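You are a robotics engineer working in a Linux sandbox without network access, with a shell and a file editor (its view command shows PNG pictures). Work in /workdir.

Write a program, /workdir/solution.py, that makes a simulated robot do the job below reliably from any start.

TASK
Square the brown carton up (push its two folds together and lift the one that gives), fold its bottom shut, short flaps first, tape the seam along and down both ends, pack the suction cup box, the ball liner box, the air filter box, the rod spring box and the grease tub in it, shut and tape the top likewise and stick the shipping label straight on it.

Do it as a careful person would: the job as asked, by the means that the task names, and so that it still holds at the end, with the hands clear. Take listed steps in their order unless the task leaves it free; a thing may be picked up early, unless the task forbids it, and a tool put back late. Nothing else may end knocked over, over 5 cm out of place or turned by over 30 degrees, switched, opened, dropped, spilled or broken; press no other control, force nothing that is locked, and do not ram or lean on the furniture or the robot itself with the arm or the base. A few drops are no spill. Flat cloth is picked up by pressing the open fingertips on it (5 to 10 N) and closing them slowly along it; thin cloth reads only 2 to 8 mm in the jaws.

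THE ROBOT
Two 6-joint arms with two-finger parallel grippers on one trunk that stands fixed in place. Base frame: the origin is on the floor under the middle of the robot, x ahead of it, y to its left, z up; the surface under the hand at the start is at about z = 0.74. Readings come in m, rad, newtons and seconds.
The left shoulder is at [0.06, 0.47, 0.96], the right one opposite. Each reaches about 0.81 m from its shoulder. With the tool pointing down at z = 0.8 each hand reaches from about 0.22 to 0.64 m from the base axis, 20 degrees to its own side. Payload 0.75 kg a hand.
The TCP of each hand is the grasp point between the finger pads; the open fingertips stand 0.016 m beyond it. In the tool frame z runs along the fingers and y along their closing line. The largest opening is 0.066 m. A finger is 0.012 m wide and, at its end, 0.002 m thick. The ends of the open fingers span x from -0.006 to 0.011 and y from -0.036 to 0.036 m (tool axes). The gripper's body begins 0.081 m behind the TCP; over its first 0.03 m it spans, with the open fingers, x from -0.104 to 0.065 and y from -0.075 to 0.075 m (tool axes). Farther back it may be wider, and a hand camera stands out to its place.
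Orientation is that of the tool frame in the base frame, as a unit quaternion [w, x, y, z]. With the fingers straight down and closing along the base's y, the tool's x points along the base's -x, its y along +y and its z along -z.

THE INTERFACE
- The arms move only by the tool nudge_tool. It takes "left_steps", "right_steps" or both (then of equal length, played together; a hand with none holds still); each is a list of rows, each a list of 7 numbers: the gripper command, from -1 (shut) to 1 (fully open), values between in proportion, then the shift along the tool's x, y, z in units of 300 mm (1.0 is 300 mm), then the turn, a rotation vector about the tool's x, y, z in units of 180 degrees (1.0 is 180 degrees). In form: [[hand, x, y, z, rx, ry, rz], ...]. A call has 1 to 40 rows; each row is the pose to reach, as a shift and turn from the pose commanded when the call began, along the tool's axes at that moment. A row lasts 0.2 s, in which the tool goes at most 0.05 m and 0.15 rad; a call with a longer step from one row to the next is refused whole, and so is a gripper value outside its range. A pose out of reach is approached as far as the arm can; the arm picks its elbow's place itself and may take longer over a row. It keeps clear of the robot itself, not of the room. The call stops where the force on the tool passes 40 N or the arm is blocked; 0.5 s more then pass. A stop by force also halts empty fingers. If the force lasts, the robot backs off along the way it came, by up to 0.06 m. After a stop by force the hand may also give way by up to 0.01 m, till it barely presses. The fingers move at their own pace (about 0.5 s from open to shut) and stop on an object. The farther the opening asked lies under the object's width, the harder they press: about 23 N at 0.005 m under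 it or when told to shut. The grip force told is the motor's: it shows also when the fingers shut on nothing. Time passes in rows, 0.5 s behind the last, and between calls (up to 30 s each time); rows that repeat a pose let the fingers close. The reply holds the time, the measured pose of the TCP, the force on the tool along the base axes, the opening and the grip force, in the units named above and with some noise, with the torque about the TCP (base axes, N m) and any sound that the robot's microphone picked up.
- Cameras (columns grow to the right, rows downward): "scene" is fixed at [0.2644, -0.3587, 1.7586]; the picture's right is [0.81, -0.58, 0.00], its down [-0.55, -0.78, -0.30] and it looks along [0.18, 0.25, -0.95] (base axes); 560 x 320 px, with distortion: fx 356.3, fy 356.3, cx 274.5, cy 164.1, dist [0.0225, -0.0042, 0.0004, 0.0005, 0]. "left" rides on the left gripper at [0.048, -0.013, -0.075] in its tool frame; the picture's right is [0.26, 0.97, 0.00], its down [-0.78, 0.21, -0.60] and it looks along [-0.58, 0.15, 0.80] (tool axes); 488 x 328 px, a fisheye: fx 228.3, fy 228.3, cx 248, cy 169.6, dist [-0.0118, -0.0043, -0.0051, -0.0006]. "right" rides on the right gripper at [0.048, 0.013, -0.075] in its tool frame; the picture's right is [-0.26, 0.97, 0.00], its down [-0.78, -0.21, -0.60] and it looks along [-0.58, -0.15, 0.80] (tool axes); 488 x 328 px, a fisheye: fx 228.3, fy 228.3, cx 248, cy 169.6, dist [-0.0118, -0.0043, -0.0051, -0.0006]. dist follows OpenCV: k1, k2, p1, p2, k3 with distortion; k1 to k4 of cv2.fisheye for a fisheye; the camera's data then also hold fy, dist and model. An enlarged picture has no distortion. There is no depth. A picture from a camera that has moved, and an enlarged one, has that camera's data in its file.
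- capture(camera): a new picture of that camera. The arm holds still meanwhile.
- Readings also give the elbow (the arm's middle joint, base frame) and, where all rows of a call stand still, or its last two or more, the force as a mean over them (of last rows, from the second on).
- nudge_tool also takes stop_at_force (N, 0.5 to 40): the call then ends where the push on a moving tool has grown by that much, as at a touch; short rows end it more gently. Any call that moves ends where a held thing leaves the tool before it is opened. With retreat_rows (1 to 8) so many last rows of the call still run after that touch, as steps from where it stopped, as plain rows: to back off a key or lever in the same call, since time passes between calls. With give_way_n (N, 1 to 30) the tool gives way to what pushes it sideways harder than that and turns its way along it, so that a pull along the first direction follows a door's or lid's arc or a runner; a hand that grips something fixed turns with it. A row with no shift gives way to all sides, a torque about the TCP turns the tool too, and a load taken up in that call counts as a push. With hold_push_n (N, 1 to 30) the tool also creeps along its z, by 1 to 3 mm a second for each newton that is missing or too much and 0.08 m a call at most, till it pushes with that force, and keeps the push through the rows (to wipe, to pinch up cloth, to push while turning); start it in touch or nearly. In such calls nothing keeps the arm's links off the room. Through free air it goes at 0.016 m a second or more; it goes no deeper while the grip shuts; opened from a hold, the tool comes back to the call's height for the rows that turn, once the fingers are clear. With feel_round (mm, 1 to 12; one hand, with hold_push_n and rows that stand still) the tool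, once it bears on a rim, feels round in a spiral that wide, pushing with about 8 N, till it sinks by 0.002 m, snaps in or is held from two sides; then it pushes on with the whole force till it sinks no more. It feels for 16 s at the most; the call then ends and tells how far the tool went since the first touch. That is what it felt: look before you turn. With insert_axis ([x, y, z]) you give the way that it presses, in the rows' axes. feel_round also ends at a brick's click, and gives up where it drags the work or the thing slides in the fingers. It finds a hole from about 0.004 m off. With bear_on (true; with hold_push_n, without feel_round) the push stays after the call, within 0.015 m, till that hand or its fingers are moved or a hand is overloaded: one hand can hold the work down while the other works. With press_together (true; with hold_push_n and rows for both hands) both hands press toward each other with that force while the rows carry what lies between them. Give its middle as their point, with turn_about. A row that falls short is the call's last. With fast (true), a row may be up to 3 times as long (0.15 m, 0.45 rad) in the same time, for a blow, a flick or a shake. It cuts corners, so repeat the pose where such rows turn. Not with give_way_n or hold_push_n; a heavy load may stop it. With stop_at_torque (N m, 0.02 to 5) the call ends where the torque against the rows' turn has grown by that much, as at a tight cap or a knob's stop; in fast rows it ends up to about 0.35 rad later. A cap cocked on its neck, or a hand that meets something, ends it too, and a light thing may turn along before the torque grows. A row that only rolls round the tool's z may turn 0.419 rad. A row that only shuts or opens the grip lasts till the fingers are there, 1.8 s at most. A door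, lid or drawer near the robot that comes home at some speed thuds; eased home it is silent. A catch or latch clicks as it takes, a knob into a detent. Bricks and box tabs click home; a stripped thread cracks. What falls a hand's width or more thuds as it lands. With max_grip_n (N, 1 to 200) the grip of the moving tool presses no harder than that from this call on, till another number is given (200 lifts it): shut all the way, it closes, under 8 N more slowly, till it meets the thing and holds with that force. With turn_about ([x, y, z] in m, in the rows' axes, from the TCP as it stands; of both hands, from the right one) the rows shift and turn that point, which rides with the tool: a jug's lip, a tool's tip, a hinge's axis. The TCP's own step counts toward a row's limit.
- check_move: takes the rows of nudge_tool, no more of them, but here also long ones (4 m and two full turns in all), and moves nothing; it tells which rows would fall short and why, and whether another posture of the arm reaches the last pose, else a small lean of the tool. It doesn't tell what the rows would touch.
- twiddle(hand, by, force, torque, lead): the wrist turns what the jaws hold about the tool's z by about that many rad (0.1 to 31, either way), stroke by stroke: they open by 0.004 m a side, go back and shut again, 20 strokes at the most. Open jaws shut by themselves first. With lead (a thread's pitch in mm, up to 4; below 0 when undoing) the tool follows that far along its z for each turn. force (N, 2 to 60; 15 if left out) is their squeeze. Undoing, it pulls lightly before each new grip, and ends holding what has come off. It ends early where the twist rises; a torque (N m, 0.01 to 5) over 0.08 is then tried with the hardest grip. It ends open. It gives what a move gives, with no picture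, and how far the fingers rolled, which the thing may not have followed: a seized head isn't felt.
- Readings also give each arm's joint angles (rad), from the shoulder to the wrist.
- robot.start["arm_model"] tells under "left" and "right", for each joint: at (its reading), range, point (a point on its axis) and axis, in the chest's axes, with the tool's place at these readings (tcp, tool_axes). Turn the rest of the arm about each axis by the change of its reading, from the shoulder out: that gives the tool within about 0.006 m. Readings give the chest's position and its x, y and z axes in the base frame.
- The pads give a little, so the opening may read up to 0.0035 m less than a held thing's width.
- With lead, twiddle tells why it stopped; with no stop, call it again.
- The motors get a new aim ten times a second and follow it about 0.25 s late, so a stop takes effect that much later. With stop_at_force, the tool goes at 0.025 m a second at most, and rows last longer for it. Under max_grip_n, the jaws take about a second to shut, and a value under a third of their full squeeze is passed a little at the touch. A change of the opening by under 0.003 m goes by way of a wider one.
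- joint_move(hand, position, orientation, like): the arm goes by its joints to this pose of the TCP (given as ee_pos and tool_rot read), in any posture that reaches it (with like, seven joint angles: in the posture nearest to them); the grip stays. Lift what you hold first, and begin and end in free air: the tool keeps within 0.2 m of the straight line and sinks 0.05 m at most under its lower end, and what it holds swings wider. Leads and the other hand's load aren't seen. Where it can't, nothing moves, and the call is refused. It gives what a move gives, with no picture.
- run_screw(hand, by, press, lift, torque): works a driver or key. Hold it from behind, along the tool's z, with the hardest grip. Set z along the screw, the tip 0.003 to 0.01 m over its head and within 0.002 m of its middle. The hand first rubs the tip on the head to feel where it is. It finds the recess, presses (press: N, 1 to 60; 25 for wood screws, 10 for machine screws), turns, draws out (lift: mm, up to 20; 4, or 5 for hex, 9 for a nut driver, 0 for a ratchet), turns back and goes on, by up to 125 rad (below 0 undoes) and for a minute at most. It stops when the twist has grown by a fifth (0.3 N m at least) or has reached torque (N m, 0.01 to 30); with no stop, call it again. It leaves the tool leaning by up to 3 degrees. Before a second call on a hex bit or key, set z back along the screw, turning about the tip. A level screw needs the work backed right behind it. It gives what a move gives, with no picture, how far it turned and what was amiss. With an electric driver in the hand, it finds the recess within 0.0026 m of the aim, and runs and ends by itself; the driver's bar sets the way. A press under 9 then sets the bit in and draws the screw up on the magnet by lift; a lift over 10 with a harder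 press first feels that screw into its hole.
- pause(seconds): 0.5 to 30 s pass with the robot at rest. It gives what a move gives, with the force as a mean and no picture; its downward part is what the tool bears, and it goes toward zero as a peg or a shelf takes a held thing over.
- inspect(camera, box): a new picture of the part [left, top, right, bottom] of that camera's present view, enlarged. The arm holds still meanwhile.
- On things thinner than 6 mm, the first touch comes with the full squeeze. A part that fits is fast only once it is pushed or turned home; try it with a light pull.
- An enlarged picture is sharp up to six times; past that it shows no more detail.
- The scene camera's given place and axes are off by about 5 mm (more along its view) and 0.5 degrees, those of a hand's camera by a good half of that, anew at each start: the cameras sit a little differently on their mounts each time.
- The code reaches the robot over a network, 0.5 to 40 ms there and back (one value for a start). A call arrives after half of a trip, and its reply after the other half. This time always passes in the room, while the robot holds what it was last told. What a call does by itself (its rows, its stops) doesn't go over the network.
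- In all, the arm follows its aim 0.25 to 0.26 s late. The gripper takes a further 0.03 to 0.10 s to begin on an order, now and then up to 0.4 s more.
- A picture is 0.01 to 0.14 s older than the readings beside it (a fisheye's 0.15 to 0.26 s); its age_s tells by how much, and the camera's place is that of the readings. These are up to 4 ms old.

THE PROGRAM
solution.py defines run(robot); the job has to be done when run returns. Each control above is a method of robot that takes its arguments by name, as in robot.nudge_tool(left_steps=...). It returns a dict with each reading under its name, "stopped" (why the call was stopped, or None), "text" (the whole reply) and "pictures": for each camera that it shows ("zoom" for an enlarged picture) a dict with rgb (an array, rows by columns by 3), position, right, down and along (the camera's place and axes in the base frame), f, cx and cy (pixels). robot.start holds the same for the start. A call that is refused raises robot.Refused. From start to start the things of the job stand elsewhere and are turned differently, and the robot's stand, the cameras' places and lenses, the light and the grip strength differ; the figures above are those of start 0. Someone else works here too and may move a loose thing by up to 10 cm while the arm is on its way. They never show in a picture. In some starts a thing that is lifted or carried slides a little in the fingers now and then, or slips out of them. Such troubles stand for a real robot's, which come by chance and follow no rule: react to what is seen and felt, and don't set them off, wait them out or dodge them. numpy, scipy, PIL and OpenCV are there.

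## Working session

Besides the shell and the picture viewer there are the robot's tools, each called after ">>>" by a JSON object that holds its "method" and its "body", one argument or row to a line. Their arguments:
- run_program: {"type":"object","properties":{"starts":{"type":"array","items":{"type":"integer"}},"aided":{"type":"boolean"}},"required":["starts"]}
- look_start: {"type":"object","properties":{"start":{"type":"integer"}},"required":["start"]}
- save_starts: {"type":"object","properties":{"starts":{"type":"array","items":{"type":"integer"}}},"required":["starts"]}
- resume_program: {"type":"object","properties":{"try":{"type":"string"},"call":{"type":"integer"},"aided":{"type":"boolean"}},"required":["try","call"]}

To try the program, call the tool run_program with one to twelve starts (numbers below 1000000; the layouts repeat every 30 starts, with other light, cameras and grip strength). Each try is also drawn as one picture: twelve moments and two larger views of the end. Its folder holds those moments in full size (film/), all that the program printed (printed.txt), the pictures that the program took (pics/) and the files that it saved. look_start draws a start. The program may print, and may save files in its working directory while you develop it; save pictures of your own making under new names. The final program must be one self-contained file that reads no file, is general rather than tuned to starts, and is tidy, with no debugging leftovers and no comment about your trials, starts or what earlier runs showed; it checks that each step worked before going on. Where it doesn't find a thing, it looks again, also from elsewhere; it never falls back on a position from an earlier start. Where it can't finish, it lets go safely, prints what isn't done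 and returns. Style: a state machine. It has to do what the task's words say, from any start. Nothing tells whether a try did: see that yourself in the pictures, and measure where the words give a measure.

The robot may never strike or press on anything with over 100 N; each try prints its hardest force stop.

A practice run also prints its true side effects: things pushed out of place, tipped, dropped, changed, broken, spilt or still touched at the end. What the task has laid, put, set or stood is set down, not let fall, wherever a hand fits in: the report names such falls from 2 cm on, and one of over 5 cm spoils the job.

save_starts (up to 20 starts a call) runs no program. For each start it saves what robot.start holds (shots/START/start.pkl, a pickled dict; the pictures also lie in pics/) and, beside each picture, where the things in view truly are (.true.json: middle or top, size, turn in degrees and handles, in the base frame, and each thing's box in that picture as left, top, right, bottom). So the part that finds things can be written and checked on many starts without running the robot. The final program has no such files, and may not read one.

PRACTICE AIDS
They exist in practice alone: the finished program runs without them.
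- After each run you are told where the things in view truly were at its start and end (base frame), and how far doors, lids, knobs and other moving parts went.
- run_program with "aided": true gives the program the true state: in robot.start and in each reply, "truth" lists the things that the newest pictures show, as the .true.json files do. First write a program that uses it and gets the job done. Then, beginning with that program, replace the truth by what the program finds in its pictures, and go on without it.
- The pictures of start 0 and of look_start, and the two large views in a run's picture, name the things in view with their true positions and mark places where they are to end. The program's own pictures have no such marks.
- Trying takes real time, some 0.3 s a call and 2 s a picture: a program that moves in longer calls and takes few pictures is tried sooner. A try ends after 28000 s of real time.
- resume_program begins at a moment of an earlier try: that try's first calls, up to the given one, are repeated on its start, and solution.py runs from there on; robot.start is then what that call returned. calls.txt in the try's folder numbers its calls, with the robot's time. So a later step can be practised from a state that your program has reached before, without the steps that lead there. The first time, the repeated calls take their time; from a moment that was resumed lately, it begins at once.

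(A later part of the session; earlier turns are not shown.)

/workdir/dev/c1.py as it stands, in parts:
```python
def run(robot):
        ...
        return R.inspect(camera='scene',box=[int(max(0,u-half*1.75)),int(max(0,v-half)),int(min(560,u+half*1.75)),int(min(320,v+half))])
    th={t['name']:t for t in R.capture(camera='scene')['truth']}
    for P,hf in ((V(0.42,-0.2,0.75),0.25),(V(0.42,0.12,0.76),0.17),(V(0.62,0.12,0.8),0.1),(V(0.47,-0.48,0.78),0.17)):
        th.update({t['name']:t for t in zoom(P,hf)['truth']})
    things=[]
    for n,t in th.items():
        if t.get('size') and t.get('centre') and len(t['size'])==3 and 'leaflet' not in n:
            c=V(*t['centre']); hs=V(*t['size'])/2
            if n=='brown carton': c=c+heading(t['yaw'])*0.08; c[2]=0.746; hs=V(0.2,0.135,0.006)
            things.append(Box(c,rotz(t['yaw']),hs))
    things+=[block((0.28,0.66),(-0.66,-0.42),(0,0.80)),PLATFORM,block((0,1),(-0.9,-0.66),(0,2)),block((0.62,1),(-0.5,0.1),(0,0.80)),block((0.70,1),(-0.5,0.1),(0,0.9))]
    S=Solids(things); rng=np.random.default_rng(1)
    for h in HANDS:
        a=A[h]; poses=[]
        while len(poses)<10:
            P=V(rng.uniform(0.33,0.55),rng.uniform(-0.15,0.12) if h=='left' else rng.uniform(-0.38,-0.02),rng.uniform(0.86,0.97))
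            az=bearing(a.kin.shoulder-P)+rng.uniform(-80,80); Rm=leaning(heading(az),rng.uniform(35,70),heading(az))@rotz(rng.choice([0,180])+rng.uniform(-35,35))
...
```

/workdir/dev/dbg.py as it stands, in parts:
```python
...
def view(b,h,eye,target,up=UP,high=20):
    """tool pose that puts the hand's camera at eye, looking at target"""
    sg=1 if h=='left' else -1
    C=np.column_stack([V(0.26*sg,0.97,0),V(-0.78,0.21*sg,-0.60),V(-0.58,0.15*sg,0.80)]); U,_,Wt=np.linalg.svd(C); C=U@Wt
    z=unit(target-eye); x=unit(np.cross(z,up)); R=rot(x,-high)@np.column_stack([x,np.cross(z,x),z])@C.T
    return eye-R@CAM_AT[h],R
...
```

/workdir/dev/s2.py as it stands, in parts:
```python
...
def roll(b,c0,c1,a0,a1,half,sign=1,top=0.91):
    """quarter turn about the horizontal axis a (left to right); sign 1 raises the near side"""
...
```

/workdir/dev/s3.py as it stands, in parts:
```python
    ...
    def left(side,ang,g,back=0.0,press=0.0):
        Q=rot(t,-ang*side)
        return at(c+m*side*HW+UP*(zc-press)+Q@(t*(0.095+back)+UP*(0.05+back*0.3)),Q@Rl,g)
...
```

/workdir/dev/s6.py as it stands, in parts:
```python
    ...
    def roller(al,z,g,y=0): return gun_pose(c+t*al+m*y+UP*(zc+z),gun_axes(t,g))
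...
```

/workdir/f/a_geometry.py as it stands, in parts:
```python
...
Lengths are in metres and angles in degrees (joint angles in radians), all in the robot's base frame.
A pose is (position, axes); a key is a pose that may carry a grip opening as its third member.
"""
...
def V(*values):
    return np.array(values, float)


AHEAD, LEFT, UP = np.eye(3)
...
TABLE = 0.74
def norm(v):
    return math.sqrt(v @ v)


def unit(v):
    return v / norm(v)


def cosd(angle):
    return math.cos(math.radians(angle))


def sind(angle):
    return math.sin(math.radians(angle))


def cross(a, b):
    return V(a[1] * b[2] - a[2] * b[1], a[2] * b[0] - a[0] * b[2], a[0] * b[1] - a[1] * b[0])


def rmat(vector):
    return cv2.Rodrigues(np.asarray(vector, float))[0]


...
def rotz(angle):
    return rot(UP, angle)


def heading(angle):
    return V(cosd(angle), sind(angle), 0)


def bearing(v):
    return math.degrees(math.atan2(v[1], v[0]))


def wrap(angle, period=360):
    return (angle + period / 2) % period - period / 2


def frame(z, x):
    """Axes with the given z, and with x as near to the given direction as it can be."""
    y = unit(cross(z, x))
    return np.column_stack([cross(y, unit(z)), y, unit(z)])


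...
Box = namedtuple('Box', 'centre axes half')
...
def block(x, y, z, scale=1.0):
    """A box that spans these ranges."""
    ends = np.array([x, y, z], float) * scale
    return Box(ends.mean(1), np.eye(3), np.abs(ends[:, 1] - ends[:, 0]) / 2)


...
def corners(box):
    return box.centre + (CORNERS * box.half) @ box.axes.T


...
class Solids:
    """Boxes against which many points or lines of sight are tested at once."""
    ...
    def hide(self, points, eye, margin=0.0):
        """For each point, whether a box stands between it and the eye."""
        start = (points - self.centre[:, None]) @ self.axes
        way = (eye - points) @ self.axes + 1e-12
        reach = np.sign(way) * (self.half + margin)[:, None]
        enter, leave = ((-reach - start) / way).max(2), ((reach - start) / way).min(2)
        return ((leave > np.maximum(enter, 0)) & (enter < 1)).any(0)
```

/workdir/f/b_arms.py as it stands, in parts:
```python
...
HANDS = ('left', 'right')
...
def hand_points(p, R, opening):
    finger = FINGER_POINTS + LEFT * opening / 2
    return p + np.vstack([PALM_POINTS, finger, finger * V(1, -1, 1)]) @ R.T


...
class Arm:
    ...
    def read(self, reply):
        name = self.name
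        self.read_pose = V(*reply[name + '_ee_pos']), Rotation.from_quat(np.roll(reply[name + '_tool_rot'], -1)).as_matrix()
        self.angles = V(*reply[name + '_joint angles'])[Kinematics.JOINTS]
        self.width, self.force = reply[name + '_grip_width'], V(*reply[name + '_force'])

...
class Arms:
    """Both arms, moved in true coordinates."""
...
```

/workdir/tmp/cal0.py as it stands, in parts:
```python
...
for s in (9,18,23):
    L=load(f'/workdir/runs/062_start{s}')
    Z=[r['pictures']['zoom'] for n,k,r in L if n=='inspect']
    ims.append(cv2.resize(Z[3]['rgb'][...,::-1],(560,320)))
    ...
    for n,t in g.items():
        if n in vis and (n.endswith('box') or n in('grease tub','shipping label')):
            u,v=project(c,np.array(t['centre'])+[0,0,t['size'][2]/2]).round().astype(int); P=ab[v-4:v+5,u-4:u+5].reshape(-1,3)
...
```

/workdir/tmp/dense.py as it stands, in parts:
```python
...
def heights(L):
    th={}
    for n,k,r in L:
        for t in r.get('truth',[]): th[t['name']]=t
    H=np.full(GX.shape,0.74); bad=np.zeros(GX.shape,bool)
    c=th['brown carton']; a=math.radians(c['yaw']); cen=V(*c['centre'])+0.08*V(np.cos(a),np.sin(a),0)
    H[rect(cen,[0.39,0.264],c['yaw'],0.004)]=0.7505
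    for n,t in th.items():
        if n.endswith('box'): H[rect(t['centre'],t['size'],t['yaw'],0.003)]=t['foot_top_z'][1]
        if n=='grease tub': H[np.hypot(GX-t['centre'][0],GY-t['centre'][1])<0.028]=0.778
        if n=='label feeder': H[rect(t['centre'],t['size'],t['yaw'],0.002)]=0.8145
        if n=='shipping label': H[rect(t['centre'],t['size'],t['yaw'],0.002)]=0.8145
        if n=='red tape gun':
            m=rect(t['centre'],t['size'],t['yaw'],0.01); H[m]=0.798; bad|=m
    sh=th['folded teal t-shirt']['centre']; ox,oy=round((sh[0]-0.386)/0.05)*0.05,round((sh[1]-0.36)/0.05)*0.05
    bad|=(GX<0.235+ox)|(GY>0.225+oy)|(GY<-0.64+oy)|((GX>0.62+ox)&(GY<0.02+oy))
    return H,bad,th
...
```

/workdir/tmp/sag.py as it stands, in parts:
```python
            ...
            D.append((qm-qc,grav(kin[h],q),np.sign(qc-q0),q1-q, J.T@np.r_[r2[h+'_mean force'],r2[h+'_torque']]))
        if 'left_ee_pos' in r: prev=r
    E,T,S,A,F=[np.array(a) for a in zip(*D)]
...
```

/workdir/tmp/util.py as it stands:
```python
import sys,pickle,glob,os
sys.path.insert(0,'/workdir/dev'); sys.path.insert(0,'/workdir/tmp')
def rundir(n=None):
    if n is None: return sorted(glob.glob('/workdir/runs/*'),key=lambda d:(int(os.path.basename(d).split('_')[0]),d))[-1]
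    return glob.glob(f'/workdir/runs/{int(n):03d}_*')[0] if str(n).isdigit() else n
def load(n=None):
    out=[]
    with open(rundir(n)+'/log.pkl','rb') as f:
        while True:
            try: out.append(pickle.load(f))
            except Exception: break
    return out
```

View /workdir/tmp/a.png

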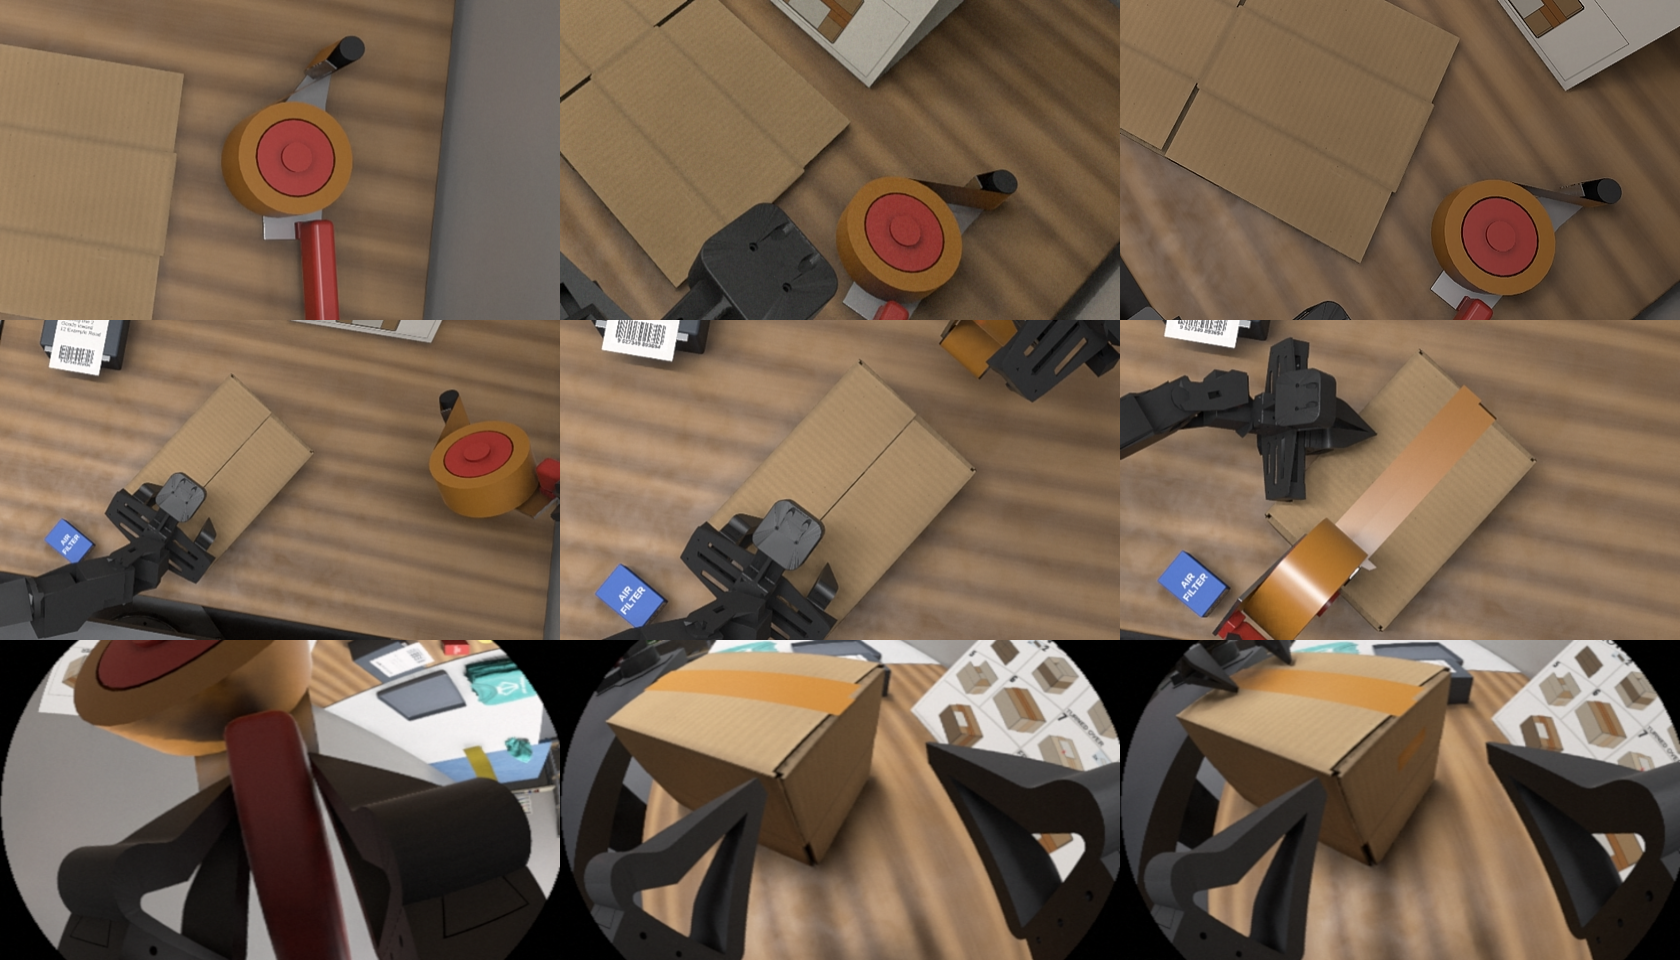

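```bash
cd /workdir; cat > f/c_things.py <<'E'


# ---------------------------------------------------------------- the things of the job

HALF_LENGTH, HALF_WIDTH, CARD, FLAP = 0.1165, 0.0812, 0.004, 0.08
SIDES = ('near', 'far', 'left', 'right')
FLAT_HALF = V(0.1955, 0.132, 0.005)
LABEL_HALF, LABEL_Z = V(0.057, 0.038, 0.0), 0.815

# size and slot are in mm; a slot is x, y and turn in the carton, and the tool's two leans there
Good = namedtuple('Good', 'name tint size slot')
GOODS = [Good('suction cup box', 'teal', V(55, 55, 40), (-72, 3, 0, 22, 0)),
         Good('ball liner box', 'green', V(60, 40, 30), (60, -27, 180, 18, 10)),
         Good('air filter box', 'blue', V(62, 42, 40), (-3, 29, 0, -6, 10)),
         Good('rod spring box', 'red', V(62, 40, 28), (71, 26, 180, 20, -10)),
         Good('grease tub', 'yellow', V(51, 51, 38), (-8, -28, 0, -20, -10))]
TUB = GOODS[-1]


def drum(centre, radius, low, high):
    """Points round both ends of an upright cylinder."""
    return np.array([V(*centre, z) + radius * heading(angle) for z in (low, high) for angle in range(0, 360, 12)])


def good_box(good, x, y, yaw, floor=TABLE):
    return Box(V(x, y, floor + good.size[2] / 2000), rotz(yaw), good.size / 2000)


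def good_shape(good, box):
    if good is TUB:
        return drum(box.centre[:2], box.half[0], box.centre[2] - box.half[2], box.centre[2] + box.half[2])
    return corners(box)


# The tape gun's frame: from the middle of the roller, x from the handle to the head, z along the roller.
ROLL, ROLLER_RADIUS, GUN_Z = V(-0.1075, 0.061, 0), 0.0123, 0.7725
HANDLE = block((-0.2955, -0.1665), (0.0232, 0.0448), (-0.02, 0.0145))
GUN_BOXES = [HANDLE, block((-0.034, 0.013), (-0.013, 0.028), (-0.03, 0.025)), block((-0.19, -0.02), (0.0, 0.07), (-0.0325, -0.025)),
             *(Box(ROLL, rotz(angle), V(0.053, 0.022, 0.028)) for angle in range(0, 180, 45))]
GUN_LOOKS = [('red', drum(ROLL[:2], 0.0365, 0.0255, 0.026)), ('dark', drum((0, 0), ROLLER_RADIUS, 0.012, 0.024)),
             ('red', corners(Box(HANDLE.centre, HANDLE.axes, HANDLE.half - V(0.001, 0.001, 0.004)))),
             ('tape', drum(ROLL[:2], 0.055, -0.024, 0.0245))]


class Carton(namedtuple('Carton', 'x y yaw skew near far left right crease')):
    """The standing carton. yaw points to its near end; the upper flaps' angles count inward from upright.

    crease is the height of the long flaps' creases: it stands on its lower flaps or on its taped bottom.
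    """
    ON_FLAPS, ON_BOTTOM = 0.922, 0.846

    @property
    def centre(self):
        return V(self.x, self.y, 0)

    @property
    def along(self):
        return heading(self.yaw)

    @property
    def across(self):
        return heading(self.yaw - 90)

    def at(self, along=0.0, across=0.0, up=0.0):
        """A point toward the near end, toward the left side and above the long creases."""
        return self.centre + self.along * along + self.across * across + UP * (self.crease + up)

    def hinge(self, side):
        """The middle of a side's upper crease, the side's outward direction and its half length."""
        ends = heading(self.yaw - 90 + self.skew)
        sign = 1 if side in ('near', 'left') else -1
        if side in ('near', 'far'):
            return self.at(sign * HALF_LENGTH, up=-CARD), sign * cross(UP, ends), HALF_WIDTH
        return self.at() + sign * HALF_WIDTH * ends, sign * self.across, HALF_LENGTH

    def on_flap(self, side, angle, reach, gap=0.0):
        """A point off a flap's middle plane, on its outer side, when the flap stands at this angle."""
        hinge, out, _ = self.hinge(side)
        return hinge + (UP * cosd(angle) - out * sind(angle)) * reach + (out * cosd(angle) + UP * sind(angle)) * gap

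    def flap(self, side):
        angle, (hinge, out, half) = getattr(self, side), self.hinge(side)
        return Box(self.on_flap(side, angle, FLAP / 2), frame(self.on_flap(side, angle, 1) - hinge, cross(UP, out)),
                   V(half - 0.003, CARD / 2, FLAP / 2))

    def wall(self, side):
        hinge, out, half = self.hinge(side)
        height = hinge[2] - TABLE
        return Box(hinge - UP * height / 2, frame(UP, cross(UP, out)), V(half + 0.001, CARD / 2, height / 2))

    def boxes(self):
        return [self.flap(side) for side in SIDES] + [self.wall(side) for side in SIDES]

    def bulk(self):
        """The same with the inside filled."""
        height = self.crease - TABLE
        return self.boxes() + [Box(self.at(up=-height / 2), rotz(self.yaw), V(HALF_LENGTH, HALF_WIDTH, height / 2))]


class Tube(namedtuple('Tube', 'x y yaw angle')):
    """The carton lying on a long side. (x, y) is its left fold, yaw points to the right one, angle is how far it is open."""

    @property
    def fold(self):
        return V(self.x, self.y, TABLE)

    @property
    def along(self):
        return heading(self.yaw)

    @property
    def middle(self):
        return self.fold + self.along * (CARD / 2 + HALF_LENGTH + HALF_WIDTH * cosd(self.angle)) + UP * (
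            CARD / 2 + HALF_WIDTH * sind(self.angle))

    def boxes(self):
        rise, depth = self.along * cosd(self.angle) + UP * sind(self.angle), cross(UP, self.along)
        return [Box(self.middle + sign * away, frame(run, depth), V(reach, CARD / 2, half))
                for away, run, reach, half in ((rise * HALF_WIDTH, self.along, 0.132, HALF_LENGTH),
                                               (self.along * HALF_LENGTH, rise, 0.128, HALF_WIDTH)) for sign in (1, -1)]
E
cat > f/d_vision.py <<'E'


# ---------------------------------------------------------------- pictures

# hue, its tolerance and the least strength, in the plane of log(red / green) and log(green / blue)
TINTS = {'teal': (174, 14, 0.28), 'green': (142, 16, 0.25), 'blue': (235, 20, 0.3), 'red': (6, 20, 0.45),
         'yellow': (82, 11, 0.62), 'tape': (58, 24, 0.66), 'brown': (55, 24, 0.15)}
DEPTHS = V(0.0005, 0.001, 0.002, 0.004)[:, None, None]
BINS = 12


def ramp(value):
    return np.clip(value + 0.5, 0, 1).astype(np.float32)


def sample(image, uv):
    points = uv.reshape(-1, 2).astype(np.float32)
    padded = np.resize(points, (len(points) // 1000 + 1, 1000, 2)) if len(points) > 1000 else points[None]
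    return cv2.remap(image, padded, None, cv2.INTER_LINEAR).ravel()[:len(points)].reshape(uv.shape[:-1])


class Picture:
    """A picture, the true place of its camera, and which pixels the arms leave free."""

    def __init__(self, data, turn, shift, blockers=()):
        self.data, self.size = data, V(*data['rgb'].shape[1::-1])
        self.focal, self.middle = V(data['f'], data.get('fy', data['f'])), V(data['cx'], data['cy'])
        self.fisheye, self.dist = data.get('model') == 'fisheye', data.get('dist', np.zeros(5))
        self.place(turn, shift)
        self.rgb = cv2.GaussianBlur(data['rgb'].astype(np.float32), (0, 0), 0.7)
        log = np.log(self.rgb + 8)
        self.colour = np.dstack([log.mean(2), log[..., 0] - log[..., 1], log[..., 1] - log[..., 2]])
        self.free, self.cache = np.ones(log.shape[:2], np.float32), {}
        if blockers:
            grid = np.dstack(np.meshgrid(*[np.linspace(0, n, int(n / 5)) for n in self.size]))
            hidden = Solids(blockers).hide(self.eye + 1.5 * self.rays(grid).reshape(-1, 3), self.eye, 0.003)
            self.free = cv2.resize(1 - hidden.reshape(grid.shape[:2]).astype(np.float32), log.shape[1::-1])
        if self.fisheye:
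            self.free *= cv2.erode(ramp(self.rgb.max(2) - 8), np.ones((7, 7)))
        self.free[:3] = self.free[-3:] = self.free[:, :3] = self.free[:, -3:] = 0

    def place(self, turn, shift):
        self.eye = self.data['position'] + shift
        self.axes = turn @ np.column_stack([self.data[name] for name in ('right', 'down', 'along')])

    def stretch(self, r):
        k = self.dist
        return 1 + r * r * (k[0] + r * r * (k[1] + r * r * (k[2] + r * r * k[3] if self.fisheye else k[4])))

    def project(self, points):
        local = (points - self.eye) @ self.axes
        side = np.linalg.norm(local[..., :2], axis=-1, keepdims=True) + 1e-12
        r = np.arctan2(side, local[..., 2:]) if self.fisheye else side / np.maximum(local[..., 2:], 1e-3)
        return self.middle + self.focal * local[..., :2] / side * r * self.stretch(np.minimum(r, 1.5))

    def rays(self, uv):
        plane = (uv - self.middle) / self.focal
        r = seen = np.linalg.norm(plane, axis=-1, keepdims=True) + 1e-12
        for _ in range(6):
            r = seen / self.stretch(np.minimum(r, 1.5))
        angle = r if self.fisheye else np.arctan(r)
        return np.concatenate([plane / seen * np.sin(angle), np.cos(angle)], -1) @ self.axes.T

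    def on_plane(self, uv, z):
        ray = self.rays(uv)
        return self.eye + ray * (z - self.eye[2]) / ray[..., 2:]

    def tint(self, name):
        """How far each pixel has a colour, from 0 to 1."""
        if name not in self.cache:
            light, a, b = self.colour.transpose(2, 0, 1)
            strength = np.hypot(a, b)
            if name == 'dark':
                level = ramp((48 - self.rgb.max(2) + 0.65 * self.rgb.min(2)) / 36)
            elif name == 'white':
                level = ramp((light - 4.85) / 0.5) * ramp((0.2 - strength) / 0.1)
            else:
                hue, tolerance, least = TINTS[name]
                level = ramp((tolerance - abs(wrap(np.degrees(np.arctan2(b, a)) - hue))) / 8) * ramp((strength - least) / 0.2)
            self.cache[name] = level
        return self.cache[name]

    def blobs(self, tint, z):
        """The patches of a colour, laid on a level plane: middle and area."""
        mask = cv2.morphologyEx((self.tint(tint) * self.free > 0.5).astype(np.uint8), cv2.MORPH_CLOSE, np.ones((3, 3)))
        found = []
        for contour in cv2.findContours(mask, cv2.RETR_EXTERNAL, cv2.CHAIN_APPROX_SIMPLE)[0]:
            if cv2.contourArea(contour) > 20 and self.rays(contour[:, 0])[:, 2].max() < -0.2:
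                moments = cv2.moments(cv2.convexHull(self.on_plane(contour[:, 0], z)[:, :2].astype(np.float32) * 1000))
                found.append((V(moments['m10'], moments['m01']) / moments['m00'] / 1000, moments['m00'] / 1e6))
        return found

    def outline(self, vertices, loose=0):
        """Points on a convex body's outline, and outward steps of one metre; not between the last loose vertices."""
        uv = self.project(vertices)
        first = cv2.convexHull(uv.astype(np.float32), returnPoints=False)[:, 0]
        second = np.roll(first, -1)
        side = uv[second] - uv[first]
        ends = np.r_[0, np.cumsum(np.linalg.norm(side, axis=1) * (np.minimum(first, second) < len(uv) - loose))]
        marks = (np.arange(72) + 0.5) / 72 * ends[-1]
        n = np.searchsorted(ends, marks) - 1
        points = uv[first[n]] + side[n] * ((marks - ends[n]) / np.diff(ends)[n])[:, None]
        normals = side[n, ::-1] * V(1, -1) / np.linalg.norm(side[n], axis=1, keepdims=True)
        return points, normals * self.focal[0] / norm(vertices.mean(0) - self.eye)

    def contrast(self, tint, points, normals):
        """For points of an outline: by how much more the colour shows inside than outside, and whether they are in view."""
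        level, free = self.tint(tint), sample(self.free, points)
        steps = DEPTHS.reshape(-1, *[1] * points.ndim) * normals
        return (sample(level, points - steps) - sample(level, points + steps)).mean(0) * free, free

    def match(self, tint, vertices):
        """How well a body of one colour fits, and how much of its outline is in view."""
        contrast, free = self.contrast(tint, *self.outline(vertices))
        return contrast.mean(), free.mean()

    def edges(self, blur):
        """For each direction across it, how much of an edge runs through each pixel, from 0 to 1."""
        if blur not in self.cache:
            smooth = cv2.GaussianBlur(self.colour * np.float32([1, 4, 3]), (0, 0), blur)
            gx, gy = (cv2.Sobel(smooth, cv2.CV_32F, *order) * (blur + 0.7) / 8 for order in ((1, 0), (0, 1)))
            xx, xy, yy = (gx * gx).sum(2), (gx * gy).sum(2), (gy * gy).sum(2)
            free = self.free * (1 - cv2.dilate(cv2.erode(ramp((self.tint('dark') - 0.6) * 5) * ramp(
                (0.2 - np.hypot(self.colour[..., 1], self.colour[..., 2])) / 0.05), np.ones((5, 5))), np.ones((11, 11))))
            layers = []
            for c, s, _ in map(heading, np.arange(BINS) * 180 / BINS):
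                across = np.maximum(c * c * xx + 2 * c * s * xy + s * s * yy, 0)
                strength = np.maximum(np.sqrt(across) - 1.5 * np.sqrt(np.maximum(xx + yy - across, 0)), 0)
                layers.append(strength / (strength + 0.04) * free)
            self.cache[blur] = np.vstack(layers).astype(np.float32)
        return self.cache[blur]

    def support(self, points, runs, blur, shifts=None):
        """How much of an edge shows at points of lines that run a given way; with shifts, for each of them."""
        uv = self.project(points)
        run = self.project(points + 0.001 * runs) - uv
        layer = np.round((np.arctan2(run[:, 1], run[:, 0]) / math.pi + 0.5) * BINS) % BINS
        if shifts is not None:
            uv = uv + sum(shifts[:, n, None, None] * (self.project(points + 0.01 * axis) - uv) / 0.01
                          for n, axis in enumerate((AHEAD, LEFT)))
        return sample(self.edges(blur), np.clip(uv, 0, self.size - 1) + layer[:, None] * V(0, self.size[1]))


def climb(score, start, steps, scales=(4, 2, 1, 0.5, 0.25)):
    """The nearest peak of a score."""
    x = np.array(start, float)
    best = score(x)
    for scale in scales:
        for _ in range(8):
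            before = best
            for step in np.vstack([np.diag(steps), -np.diag(steps)]) * scale:
                if step.any() and (value := score(x + step)) > best:
                    x, best = x + step, value
            if best == before:
                break
    return x


def grid(reach, step):
    line = np.arange(-reach, reach + step / 2, step)
    return np.dstack(np.meshgrid(line, line)).reshape(-1, 2)


# ---------------------------------------------------------------- finding things

def fit_good(picture, good, floor=TABLE):
    """The good's box, or None where it is not plainly seen."""
    def match(x):
        return picture.match(good.tint, good_shape(good, good_box(good, *x, floor)))

    found = []
    for middle, area in picture.blobs(good.tint, floor + good.size[2] / 1500):
        if 0.35 < area / (good.size[0] * good.size[1] / 1e6) < 2.8:
            yaw = max(range(0, 180, 10), key=lambda angle: match((*middle, angle))[0])
            x = climb(lambda x: match(x)[0], (*middle, yaw), V(0.001, 0.001, 0 if good is TUB else 2))
            score, seen = match(x)
            if seen > 0.55 and score > 0.5 * seen:
                found.append((score, tuple(x)))
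    return good_box(good, *max(found)[1], floor) if found else None


def fit_label(picture):
    """The label on its feeder as a flat box whose x points away from the free end, or None."""
    def box(x):
        return Box(V(x[0], x[1], LABEL_Z), rotz(x[2]), LABEL_HALF)

    def score(x):
        return picture.match('white', corners(box(x)))[0]

    found = []
    for middle, area in picture.blobs('white', LABEL_Z):
        if 0.5 < area / (4 * LABEL_HALF[0] * LABEL_HALF[1]) < 1.6:
            yaw = max(range(-90, 90, 5), key=lambda angle: score((*middle, angle)))
            found.append(climb(score, (*middle, yaw), V(0.001, 0.001, 1)))
    best = max(found, key=score, default=None)
    return box(best) if found and score(best) > 0.35 else None


def gun_match(pictures, p, R):
    return sum(picture.match(tint, p + shape @ R.T)[0] for picture in pictures for tint, shape in GUN_LOOKS)


def fit_gun(picture):
    """The pose of the tape gun as it lies on the table, or None."""
    def pose(x):
        return V(x[0], x[1], GUN_Z) - rotz(x[2]) @ ROLL, rotz(x[2])

    def score(x):
        return gun_match([picture], *pose(x))

    found = []
    for middle, area in picture.blobs('red', GUN_Z + 0.026):
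        if 0.0025 < area < 0.006:
            yaw = max(range(-90, 90, 3), key=lambda angle: score((*middle, angle)))
            found.append(climb(score, (*middle, yaw), V(0.001, 0.001, 0.5)))
    best = max(found, key=score, default=None)
    return pose(best) if found and score(best) > 1.3 else None


def box_lines(boxes, eye, hiders=None):
    """Points on the long edges of thin boxes that show from the eye, and the way that each edge runs."""
    points, runs = [], []
    for box in boxes:
        for axis, other in ((0, 2), (2, 0)):
            line = np.linspace(-1, 1, int(box.half[axis] / 0.004) + 3)[1:-1, None] * box.half[axis] * box.axes[:, axis]
            for s, t in itertools.product((1, -1), repeat=2):
                points.append(box.centre + line + s * box.half[1] * box.axes[:, 1] + t * box.half[other] * box.axes[:, other])
                runs.append(np.broadcast_to(box.axes[:, axis], line.shape))
    points, runs = np.vstack(points), np.vstack(runs)
    shown = ~Solids(hiders or boxes).hide(points, eye, -0.0004)
    return points[shown], runs[shown]


def flat_lines(tube):
    """The outline of the flat carton and the slots between its flaps."""
    length, half = 2 * FLAT_HALF[0], FLAT_HALF[1]
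    lines = [((0, -0.05), (0, 0.05)), ((length, -0.05), (length, 0.05))]
    for s in (1, -1):
        lines += [((x, s * 0.055), (x, s * (half - 0.006))) for x in (0.003, 0.158, 0.164, length - 0.003)]
        lines += [((0.005, s * (half - 0.002)), (0.155, s * (half - 0.002))), ((0.168, s * half), (length - 0.005, s * half))]
    axes = rotz(tube.yaw)[:, :2]
    parts = [np.linspace(a, b, int(math.dist(a, b) / 0.006)) @ axes.T for a, b in lines]
    return (tube.fold + UP * 0.0085 + np.vstack(parts),
            np.vstack([np.broadcast_to(unit(part[-1] - part[0]), part.shape) for part in parts]))


def search(picture, guesses, lines, reach, blur=2.0):
    """Among these shapes, each shifted over the table by up to reach, the one whose edges show best."""
    shifts, found = grid(reach, 0.002 * blur if reach > 0.1 else 0.003), []
    for guess in guesses:
        scores = (picture.support(*lines(guess), blur, shifts) - 0.1).sum(1)
        dx, dy = shifts[scores.argmax()]
        found.append((scores.max(), guess._replace(x=guess.x + dx, y=guess.y + dy)))
    return [shape for _, shape in sorted(found, reverse=True)]


def refine(picture, shape, lines, steps, scales=(2, 1, 0.4)):
    """The nearest fit of a shape's edges, its score, and the mean support of the edges that are in view."""
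    def score(x):
        return (picture.support(*lines(type(shape)(*x)), 0.9) - 0.1).sum()

    shape = type(shape)(*climb(score, shape, steps, scales).tolist())
    points, runs = lines(shape)
    seen = sample(picture.free, picture.project(points)).sum()
    return score(shape), picture.support(points, runs, 0.9).sum() / max(seen, 0.4 * len(points)), shape


def fit_flat(picture, middle, reach, yaws):
    """The flat carton, sought round a place, or None."""
    guesses = [Tube(*(middle - heading(yaw) * FLAT_HALF[0])[:2], yaw, 2) for yaw in yaws]
    found = search(picture, guesses, flat_lines, reach, 3.0 if reach > 0.1 else 2.0)[:3]
    _, quality, tube = max(refine(picture, guess, flat_lines, V(0.001, 0.001, 0.3, 0), (4, 2, 1, 0.4)) for guess in found)
    return tube if quality > 0.3 else None


def fit_tube(picture, guess):
    """The opened carton as it lies, or None."""
    def lines(tube):
        return box_lines(tube.boxes(), picture.eye)

    guesses = [guess._replace(yaw=guess.yaw + turn, angle=angle) for turn in range(-16, 17, 2) for angle in (60, 70, 76, 82, 88)]
    found = search(picture, guesses, lines, 0.06)[:4]
    _, quality, tube = max(refine(picture, tube, lines, V(0.001, 0.001, 0.4, 1)) for tube in found)
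    return tube if quality > 0.25 else None


def fit_carton(picture, guess, flaps, reach=0.03, turn=12):
    """The standing carton near a guess, or None; flaps gives the range of angles for each flap that is to be measured."""
    def lines(carton):
        return box_lines(carton.boxes(), picture.eye)

    def with_flaps(carton):
        for side, (low, high) in flaps.items():
            def score(option, side=side):
                points, runs = box_lines([option.flap(side)], picture.eye, option.boxes())
                return (picture.support(points, runs, 0.9) - 0.15).sum() if len(points) else 0

            carton = max((carton._replace(**{side: angle}) for angle in np.arange(low, high + 1, 2.0)), key=score)
        return carton

    guesses = [guess._replace(yaw=guess.yaw + angle) for angle in np.arange(-turn, turn + 1, 1.5)]
    steps = V(0.001, 0.001, 0.4, 0.7, *[1.5 * (side in flaps) for side in SIDES], 0)
    fits = [refine(picture, with_flaps(carton), lines, steps) for carton in search(picture, guesses, lines, reach)[:2]]
    carton = search(picture, [max(fits)[2]], lines, 0.012)[0]
    _, quality, carton = max(fits + [refine(picture, with_flaps(carton), lines, steps)])
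    return carton if quality > 0.22 else None


def finger_shape(p, R, width, side):
    """The last 25 mm of a finger; the last four points are where it is cut off."""
    sections = [(x, side * (width / 2 + y), z) for xs, ys, z in (((0.0005, 0.0075), (0, 0.002), 0.016),
                                                                ((-0.008, 0.0165), (0.002, 0.011), -0.009)) for x in xs for y in ys]
    return p + np.array(sections) @ R.T


def find_fingers(picture, p, R, width, reach):
    """Where the two fingertips show in a picture: (place in the tool frame, pixel) for each that is plainly seen."""
    outlines = [picture.outline(finger_shape(p, R, width, side), loose=4) for side in (1, -1)]
    scale = norm(outlines[0][1][0])

    def best(parts, shifts):
        scores = sum(picture.contrast('dark', points + shifts[:, None], normals)[0].mean(1) for points, normals in parts)
        return shifts[scores.argmax()], scores.max()

    common, _ = best(outlines, grid(reach, 0.001) * scale)
    found = []
    for side, outline in zip((1, -1), outlines):
        shift, _ = best([outline], common + grid(0.005, 0.0005) * scale)
        shift, score = best([outline], shift + grid(0.0005, 0.000125) * scale)
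        tip = V(0.004, side * width / 2, 0.012)
        if score > 0.35:
            found.append((tip, picture.project(p + R @ tip) + shift))
    return found


def solve_errors(arms, sights, touches):
    """The scene camera's turn and shift and both arms' joint offsets, from fingertips seen and the table touched."""
    def pose(x, hand, angles):
        return arms[hand].kin.pose(angles + x[6:].reshape(2, 6)[HANDS.index(hand)])

    def misfit(x):
        out = [x / np.r_[[0.007] * 3, 0.005, 0.005, 0.009, np.tile([0.012, 0.012, 0.012, 0.035, 0.035, 0.035], 2)] * 0.7]
        for hand, angles, picture, fingers in sights:
            p, R = pose(x, hand, angles)
            picture.place(rmat(x[:3]), x[3:6])
            out += [(picture.project(p + R @ tip) - uv) * norm(p - picture.eye) / picture.focal[0] / 0.0008 for tip, uv in fingers]
        for hand, angles in touches:
            p, R = pose(x, hand, angles)
            out.append([(hand_points(p, R, 0)[:, 2].min() - TABLE) / 0.0006])
        return np.concatenate(out)

    result = least_squares(misfit, np.zeros(18), loss='soft_l1', x_scale=0.01, max_nfev=40)
    return result.x, float(np.median(np.abs(misfit(result.x)[18:]))) * 0.0008
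E
cat > tmp/lib.py <<'E'
import sys,glob,time,pickle; sys.path.insert(0,'/workdir/tmp')
from util import load,rundir
exec(compile(''.join(open(f).read() for f in sorted(glob.glob('/workdir/f/[a-y]_*.py'))),'/workdir/tmp/all.py','exec'))
open('/workdir/tmp/all.py','w').write(''.join(open(f).read() for f in sorted(glob.glob('/workdir/f/[a-y]_*.py'))))
np.set_printoptions(precision=3,suppress=True,linewidth=200)
class Stub:
    def __init__(s,st): s.start=st
def draw(pic,P,col=(0,255,0),im=None):
    im=pic.data['rgb'][...,::-1].copy() if im is None else im
    for u,v in (pic.project(P) if P.shape[1]==3 else P): cv2.circle(im,(int(round(u)),int(round(v))),1,col,-1)
    return im
def mont(ims,cols=3,size=(560,320)):
    ims=[cv2.resize(i,size) for i in ims]
    while len(ims)%cols: ims.append(ims[0]*0)
    cv2.imwrite('/workdir/tmp/a.png',np.vstack([np.hstack(ims[i:i+cols]) for i in range(0,len(ims),cols)]))
E
cat > tmp/cal1.py <<'E'
from lib import *
ims=[]; CAL={}
for s in (9,1,18,16,21,12,23):
    L=load(f'/workdir/runs/062_start{s}'); A=Arms(Stub(L[0][2])); out=open(f'/workdir/runs/062_start{s}/out.txt').read().split('\n')
    poses={int(l.split()[0]):l.split()[2] for l in out if ' pose ' in l}; tl={}
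    for l in out:
        if ' touch ' in l and float(l.split()[4])==0.008: tl[int(l.split()[0])]=l.split()[2]
    S=[]; T=[]; t0=time.time(); raw=[]
    for i,(n,k,r) in enumerate(L):
        if 'left_ee_pos' in r: A.left.read(r); A.right.read(r)
        if i in poses:
            h=poses[i]; a=A[h]; pic=Picture(r['pictures']['zoom'],np.eye(3),0); raw.append((h,a.angles,pic,a.width))
            S.append((h,a.angles,pic,find_fingers(pic,*a.kin.pose(a.angles),a.width,0.022)))
        if i in tl and not r['stopped']: T.append((tl[i],A[tl[i]].angles))
    x,res=solve_errors(A,S,T)
    def pose(x,h,q): return A[h].kin.pose(q+x[6:].reshape(2,6)[HANDS.index(h)])
    S=[(h,q,pic,find_fingers(pic,*pose(x,h,q),w,0.002)) for h,q,pic,w in raw]
    x,res=solve_errors(A,S,T); CAL[s]=x
    E=[np.linalg.norm(pic.project(pose(x,h,q)[0]+pose(x,h,q)[1]@tip)-uv)*norm(pose(x,h,q)[0]-pic.eye)/pic.focal[0]*1000 for h,q,pic,f in S for tip,uv in f]
    print(s,'n',len(E),'res',np.percentile(E,[50,90,100]).round(1),'cam',np.degrees(x[:3]).round(2),(x[3:6]*1000).round(1),'L',np.degrees(x[6:12]).round(1),'R',np.degrees(x[12:]).round(1),round(time.time()-t0,1))
    print('    touch',np.round([(hand_points(*pose(x,h,q),0)[:,2].min()-TABLE)*1000 for h,q in T],1))
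    for h,q,pic,f in S[::9][:2]:
        im=None
        for sd in (1,-1): im=draw(pic,pic.outline(finger_shape(*pose(x,h,q),0.066,sd),4)[0][::3],im=im)
        ims.append(im)
    for tag,SS,TT in (('6+1',S[:6]+S[10:16],[T[0],T[-1]]),('6+0',S[:6]+S[10:16],[]),('10+0',S,[])):
        x2,_=solve_errors(A,SS,TT); d=np.array([pose(x2,h,q)[0]-pose(x,h,q)[0] for h,q in T]); print('    ',tag,'rms',(np.sqrt((d**2).mean(0))*1000).round(1),end='')
    print()
    th={}
    for n,k,r in L[:12]:
        for t in r.get('truth',[]): th[t['name']]=t
    Z=[Picture(r['pictures']['zoom'],rmat(x[:3]),x[3:6]) for n,k,r in L if n=='inspect'][:4]; t0=time.time(); o=[]
    for g in GOODS:
        b=fit_good(Z[1],g); t=th[g.name]
        o.append(b and (*((b.centre-t['centre'])[:2]*1000).round(1).tolist(),round(wrap(bearing(b.axes[:,0])-t['yaw'],90))))
    b=fit_label(Z[2]); t=th['shipping label']; print('    goods',o,'label',b and (((b.centre-t['centre'])[:2]*1000).round(1),round(bearing(b.axes[:,0])-t['yaw']-90,1)))
    g=fit_gun(Z[3]); t=th.get('red tape gun'); 
    if g and t: print('    gun',((g[0]+g[1]@ROLL-t['centre'])@g[1]*1000).round(1),round(bearing(g[1][:,0])-t['yaw'],1),round(gun_match([Z[3]],*g),2),end='')
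    else: print('    gun',g,t,end='')
    f=fit_flat(Z[0],V(0.42,-0.19,0),0.15,np.arange(-135,-44,3.)); t=th['brown carton']
    print('  flat',f and (((V(*t['centre'])-f.fold)@rotz(f.yaw)*1000).round(1),round(f.yaw-t['yaw'],1),round(refine(Z[0],f,flat_lines,np.zeros(4))[1],2)),round(time.time()-t0,1))
pickle.dump(CAL,open('/workdir/tmp/CAL.pkl','wb')); mont(ims[:9])
E
cd tmp; timeout 500 python3 cal1.py
```

```text
9 n 38 res [1.  2.3 7.7] cam [ 0.62  0.1  -0.57] [ -1.8  -6.1 -19. ] L [-0.7 -0.   0.3  2.9  1.4 -0.1] R [-0.3 -0.2  0.5  0.4  1.4 -0.6] 2.9
    touch [-0.4  0.8 -0.4  0.6 -0.4 -0.1  0.8 -0.5 -0.   0.1]
     6+1 rms [2.8 3.7 1.5]     6+0 rms [2.3 3.8 1.5]     10+0 rms [1.  0.6 2.6]
    goods [(-4.6, -2.0, -1), (-4.4, 2.8, 0), (-5.8, -2.7, 0), (-4.8, -2.1, 0), None] label (array([-6. , -3.3]), -0.2)
    gun [28.  12.8  3.5] 0.1 1.64  flat (array([114.5,   6. ,   2. ]), 0.0, np.float32(0.64)) 0.9Traceback (most recent call last):
  File "/workdir/tmp/cal1.py", line 5, in <module>
    poses={int(l.split()[0]):l.split()[2] for l in out if ' pose ' in l}; tl={}
           ~~~^^^^^^^^^^^^^^
ValueError: invalid literal for int() with base 10: 'stopped'
```

```bash
cd /workdir/tmp; sed -i "s/if ' pose ' in l}/if ' pose ' in l and l[0].isdigit()}/" cal1.py; timeout 500 python3 cal1.py
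```

```text
9 n 38 res [1.  2.3 7.7] cam [ 0.62  0.1  -0.57] [ -1.8  -6.1 -19. ] L [-0.7 -0.   0.3  2.9  1.4 -0.1] R [-0.3 -0.2  0.5  0.4  1.4 -0.6] 3.2
    touch [-0.4  0.8 -0.4  0.6 -0.4 -0.1  0.8 -0.5 -0.   0.1]
     6+1 rms [2.8 3.7 1.5]     6+0 rms [2.3 3.8 1.5]     10+0 rms [1.  0.6 2.6]
    goods [(-4.6, -2.0, -1), (-4.4, 2.8, 0), (-5.8, -2.7, 0), (-4.8, -2.1, 0), None] label (array([-6. , -3.3]), -0.2)
    gun [28.  12.8  3.5] 0.1 1.64  flat (array([114.5,   6. ,   2. ]), 0.0, np.float32(0.64)) 1.0
1 n 40 res [1.1 2.1 7. ] cam [ 0.05 -0.05 -1.07] [ 4.6 -6.7 -5.3] L [-0.1  0.3 -0.5  2.4 -1.1  0.2] R [-0.9  0.1 -0.3  0.4  2.4  1.9] 3.3
    touch [ 0.5 -0.   0.   0.5 -0.6  0.1  0.2 -0.3 -0.1 -0.2]
     6+1 rms [1.  1.5 0.5]     6+0 rms [1.6 2.3 6.8]     10+0 rms [1.7 1.2 7.5]
    goods [None, None, (-0.3, -4.4, -1), (-0.6, -5.2, 0), (1.8, -5.4, 7)] label (array([ 0.2, -7.2]), -0.5)
    gun [27.7  6.   3.5] 0.4 2.08  flat (array([113.6,  -0. ,   2. ]), -1.5, np.float32(0.61)) 1.0
18 n 39 res [0.8 2.4 3.6] cam [-0.58 -0.23  0.32] [8.8 5.2 3. ] L [-1.2 -0.3  0.1  1.2  0.2  2.6] R [ 1.1 -0.4 -0.5 -2.9 -1.3  2.3] 2.4
    touch [ 5.9 -0.  -0.3 -0.7]
     6+1 rms [2.5 4.3 2.5]     6+0 rms [1.7 2.8 1.8]     10+0 rms [0.8 0.8 1.4]
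    goods [None, None, None, (4.7, 4.6, 0), None] label (array([4.6, 6.5]), 0.2)
    gun [45.7  8.9  3.5] 1.0 1.76Traceback (most recent call last):
  File "/workdir/tmp/cal1.py", line 40, in <module>
    f=fit_flat(Z[0],V(0.42,-0.19,0),0.15,np.arange(-135,-44,3.)); t=th['brown carton']
                                                                    ~~^^^^^^^^^^^^^^^^
KeyError: 'brown carton'
```

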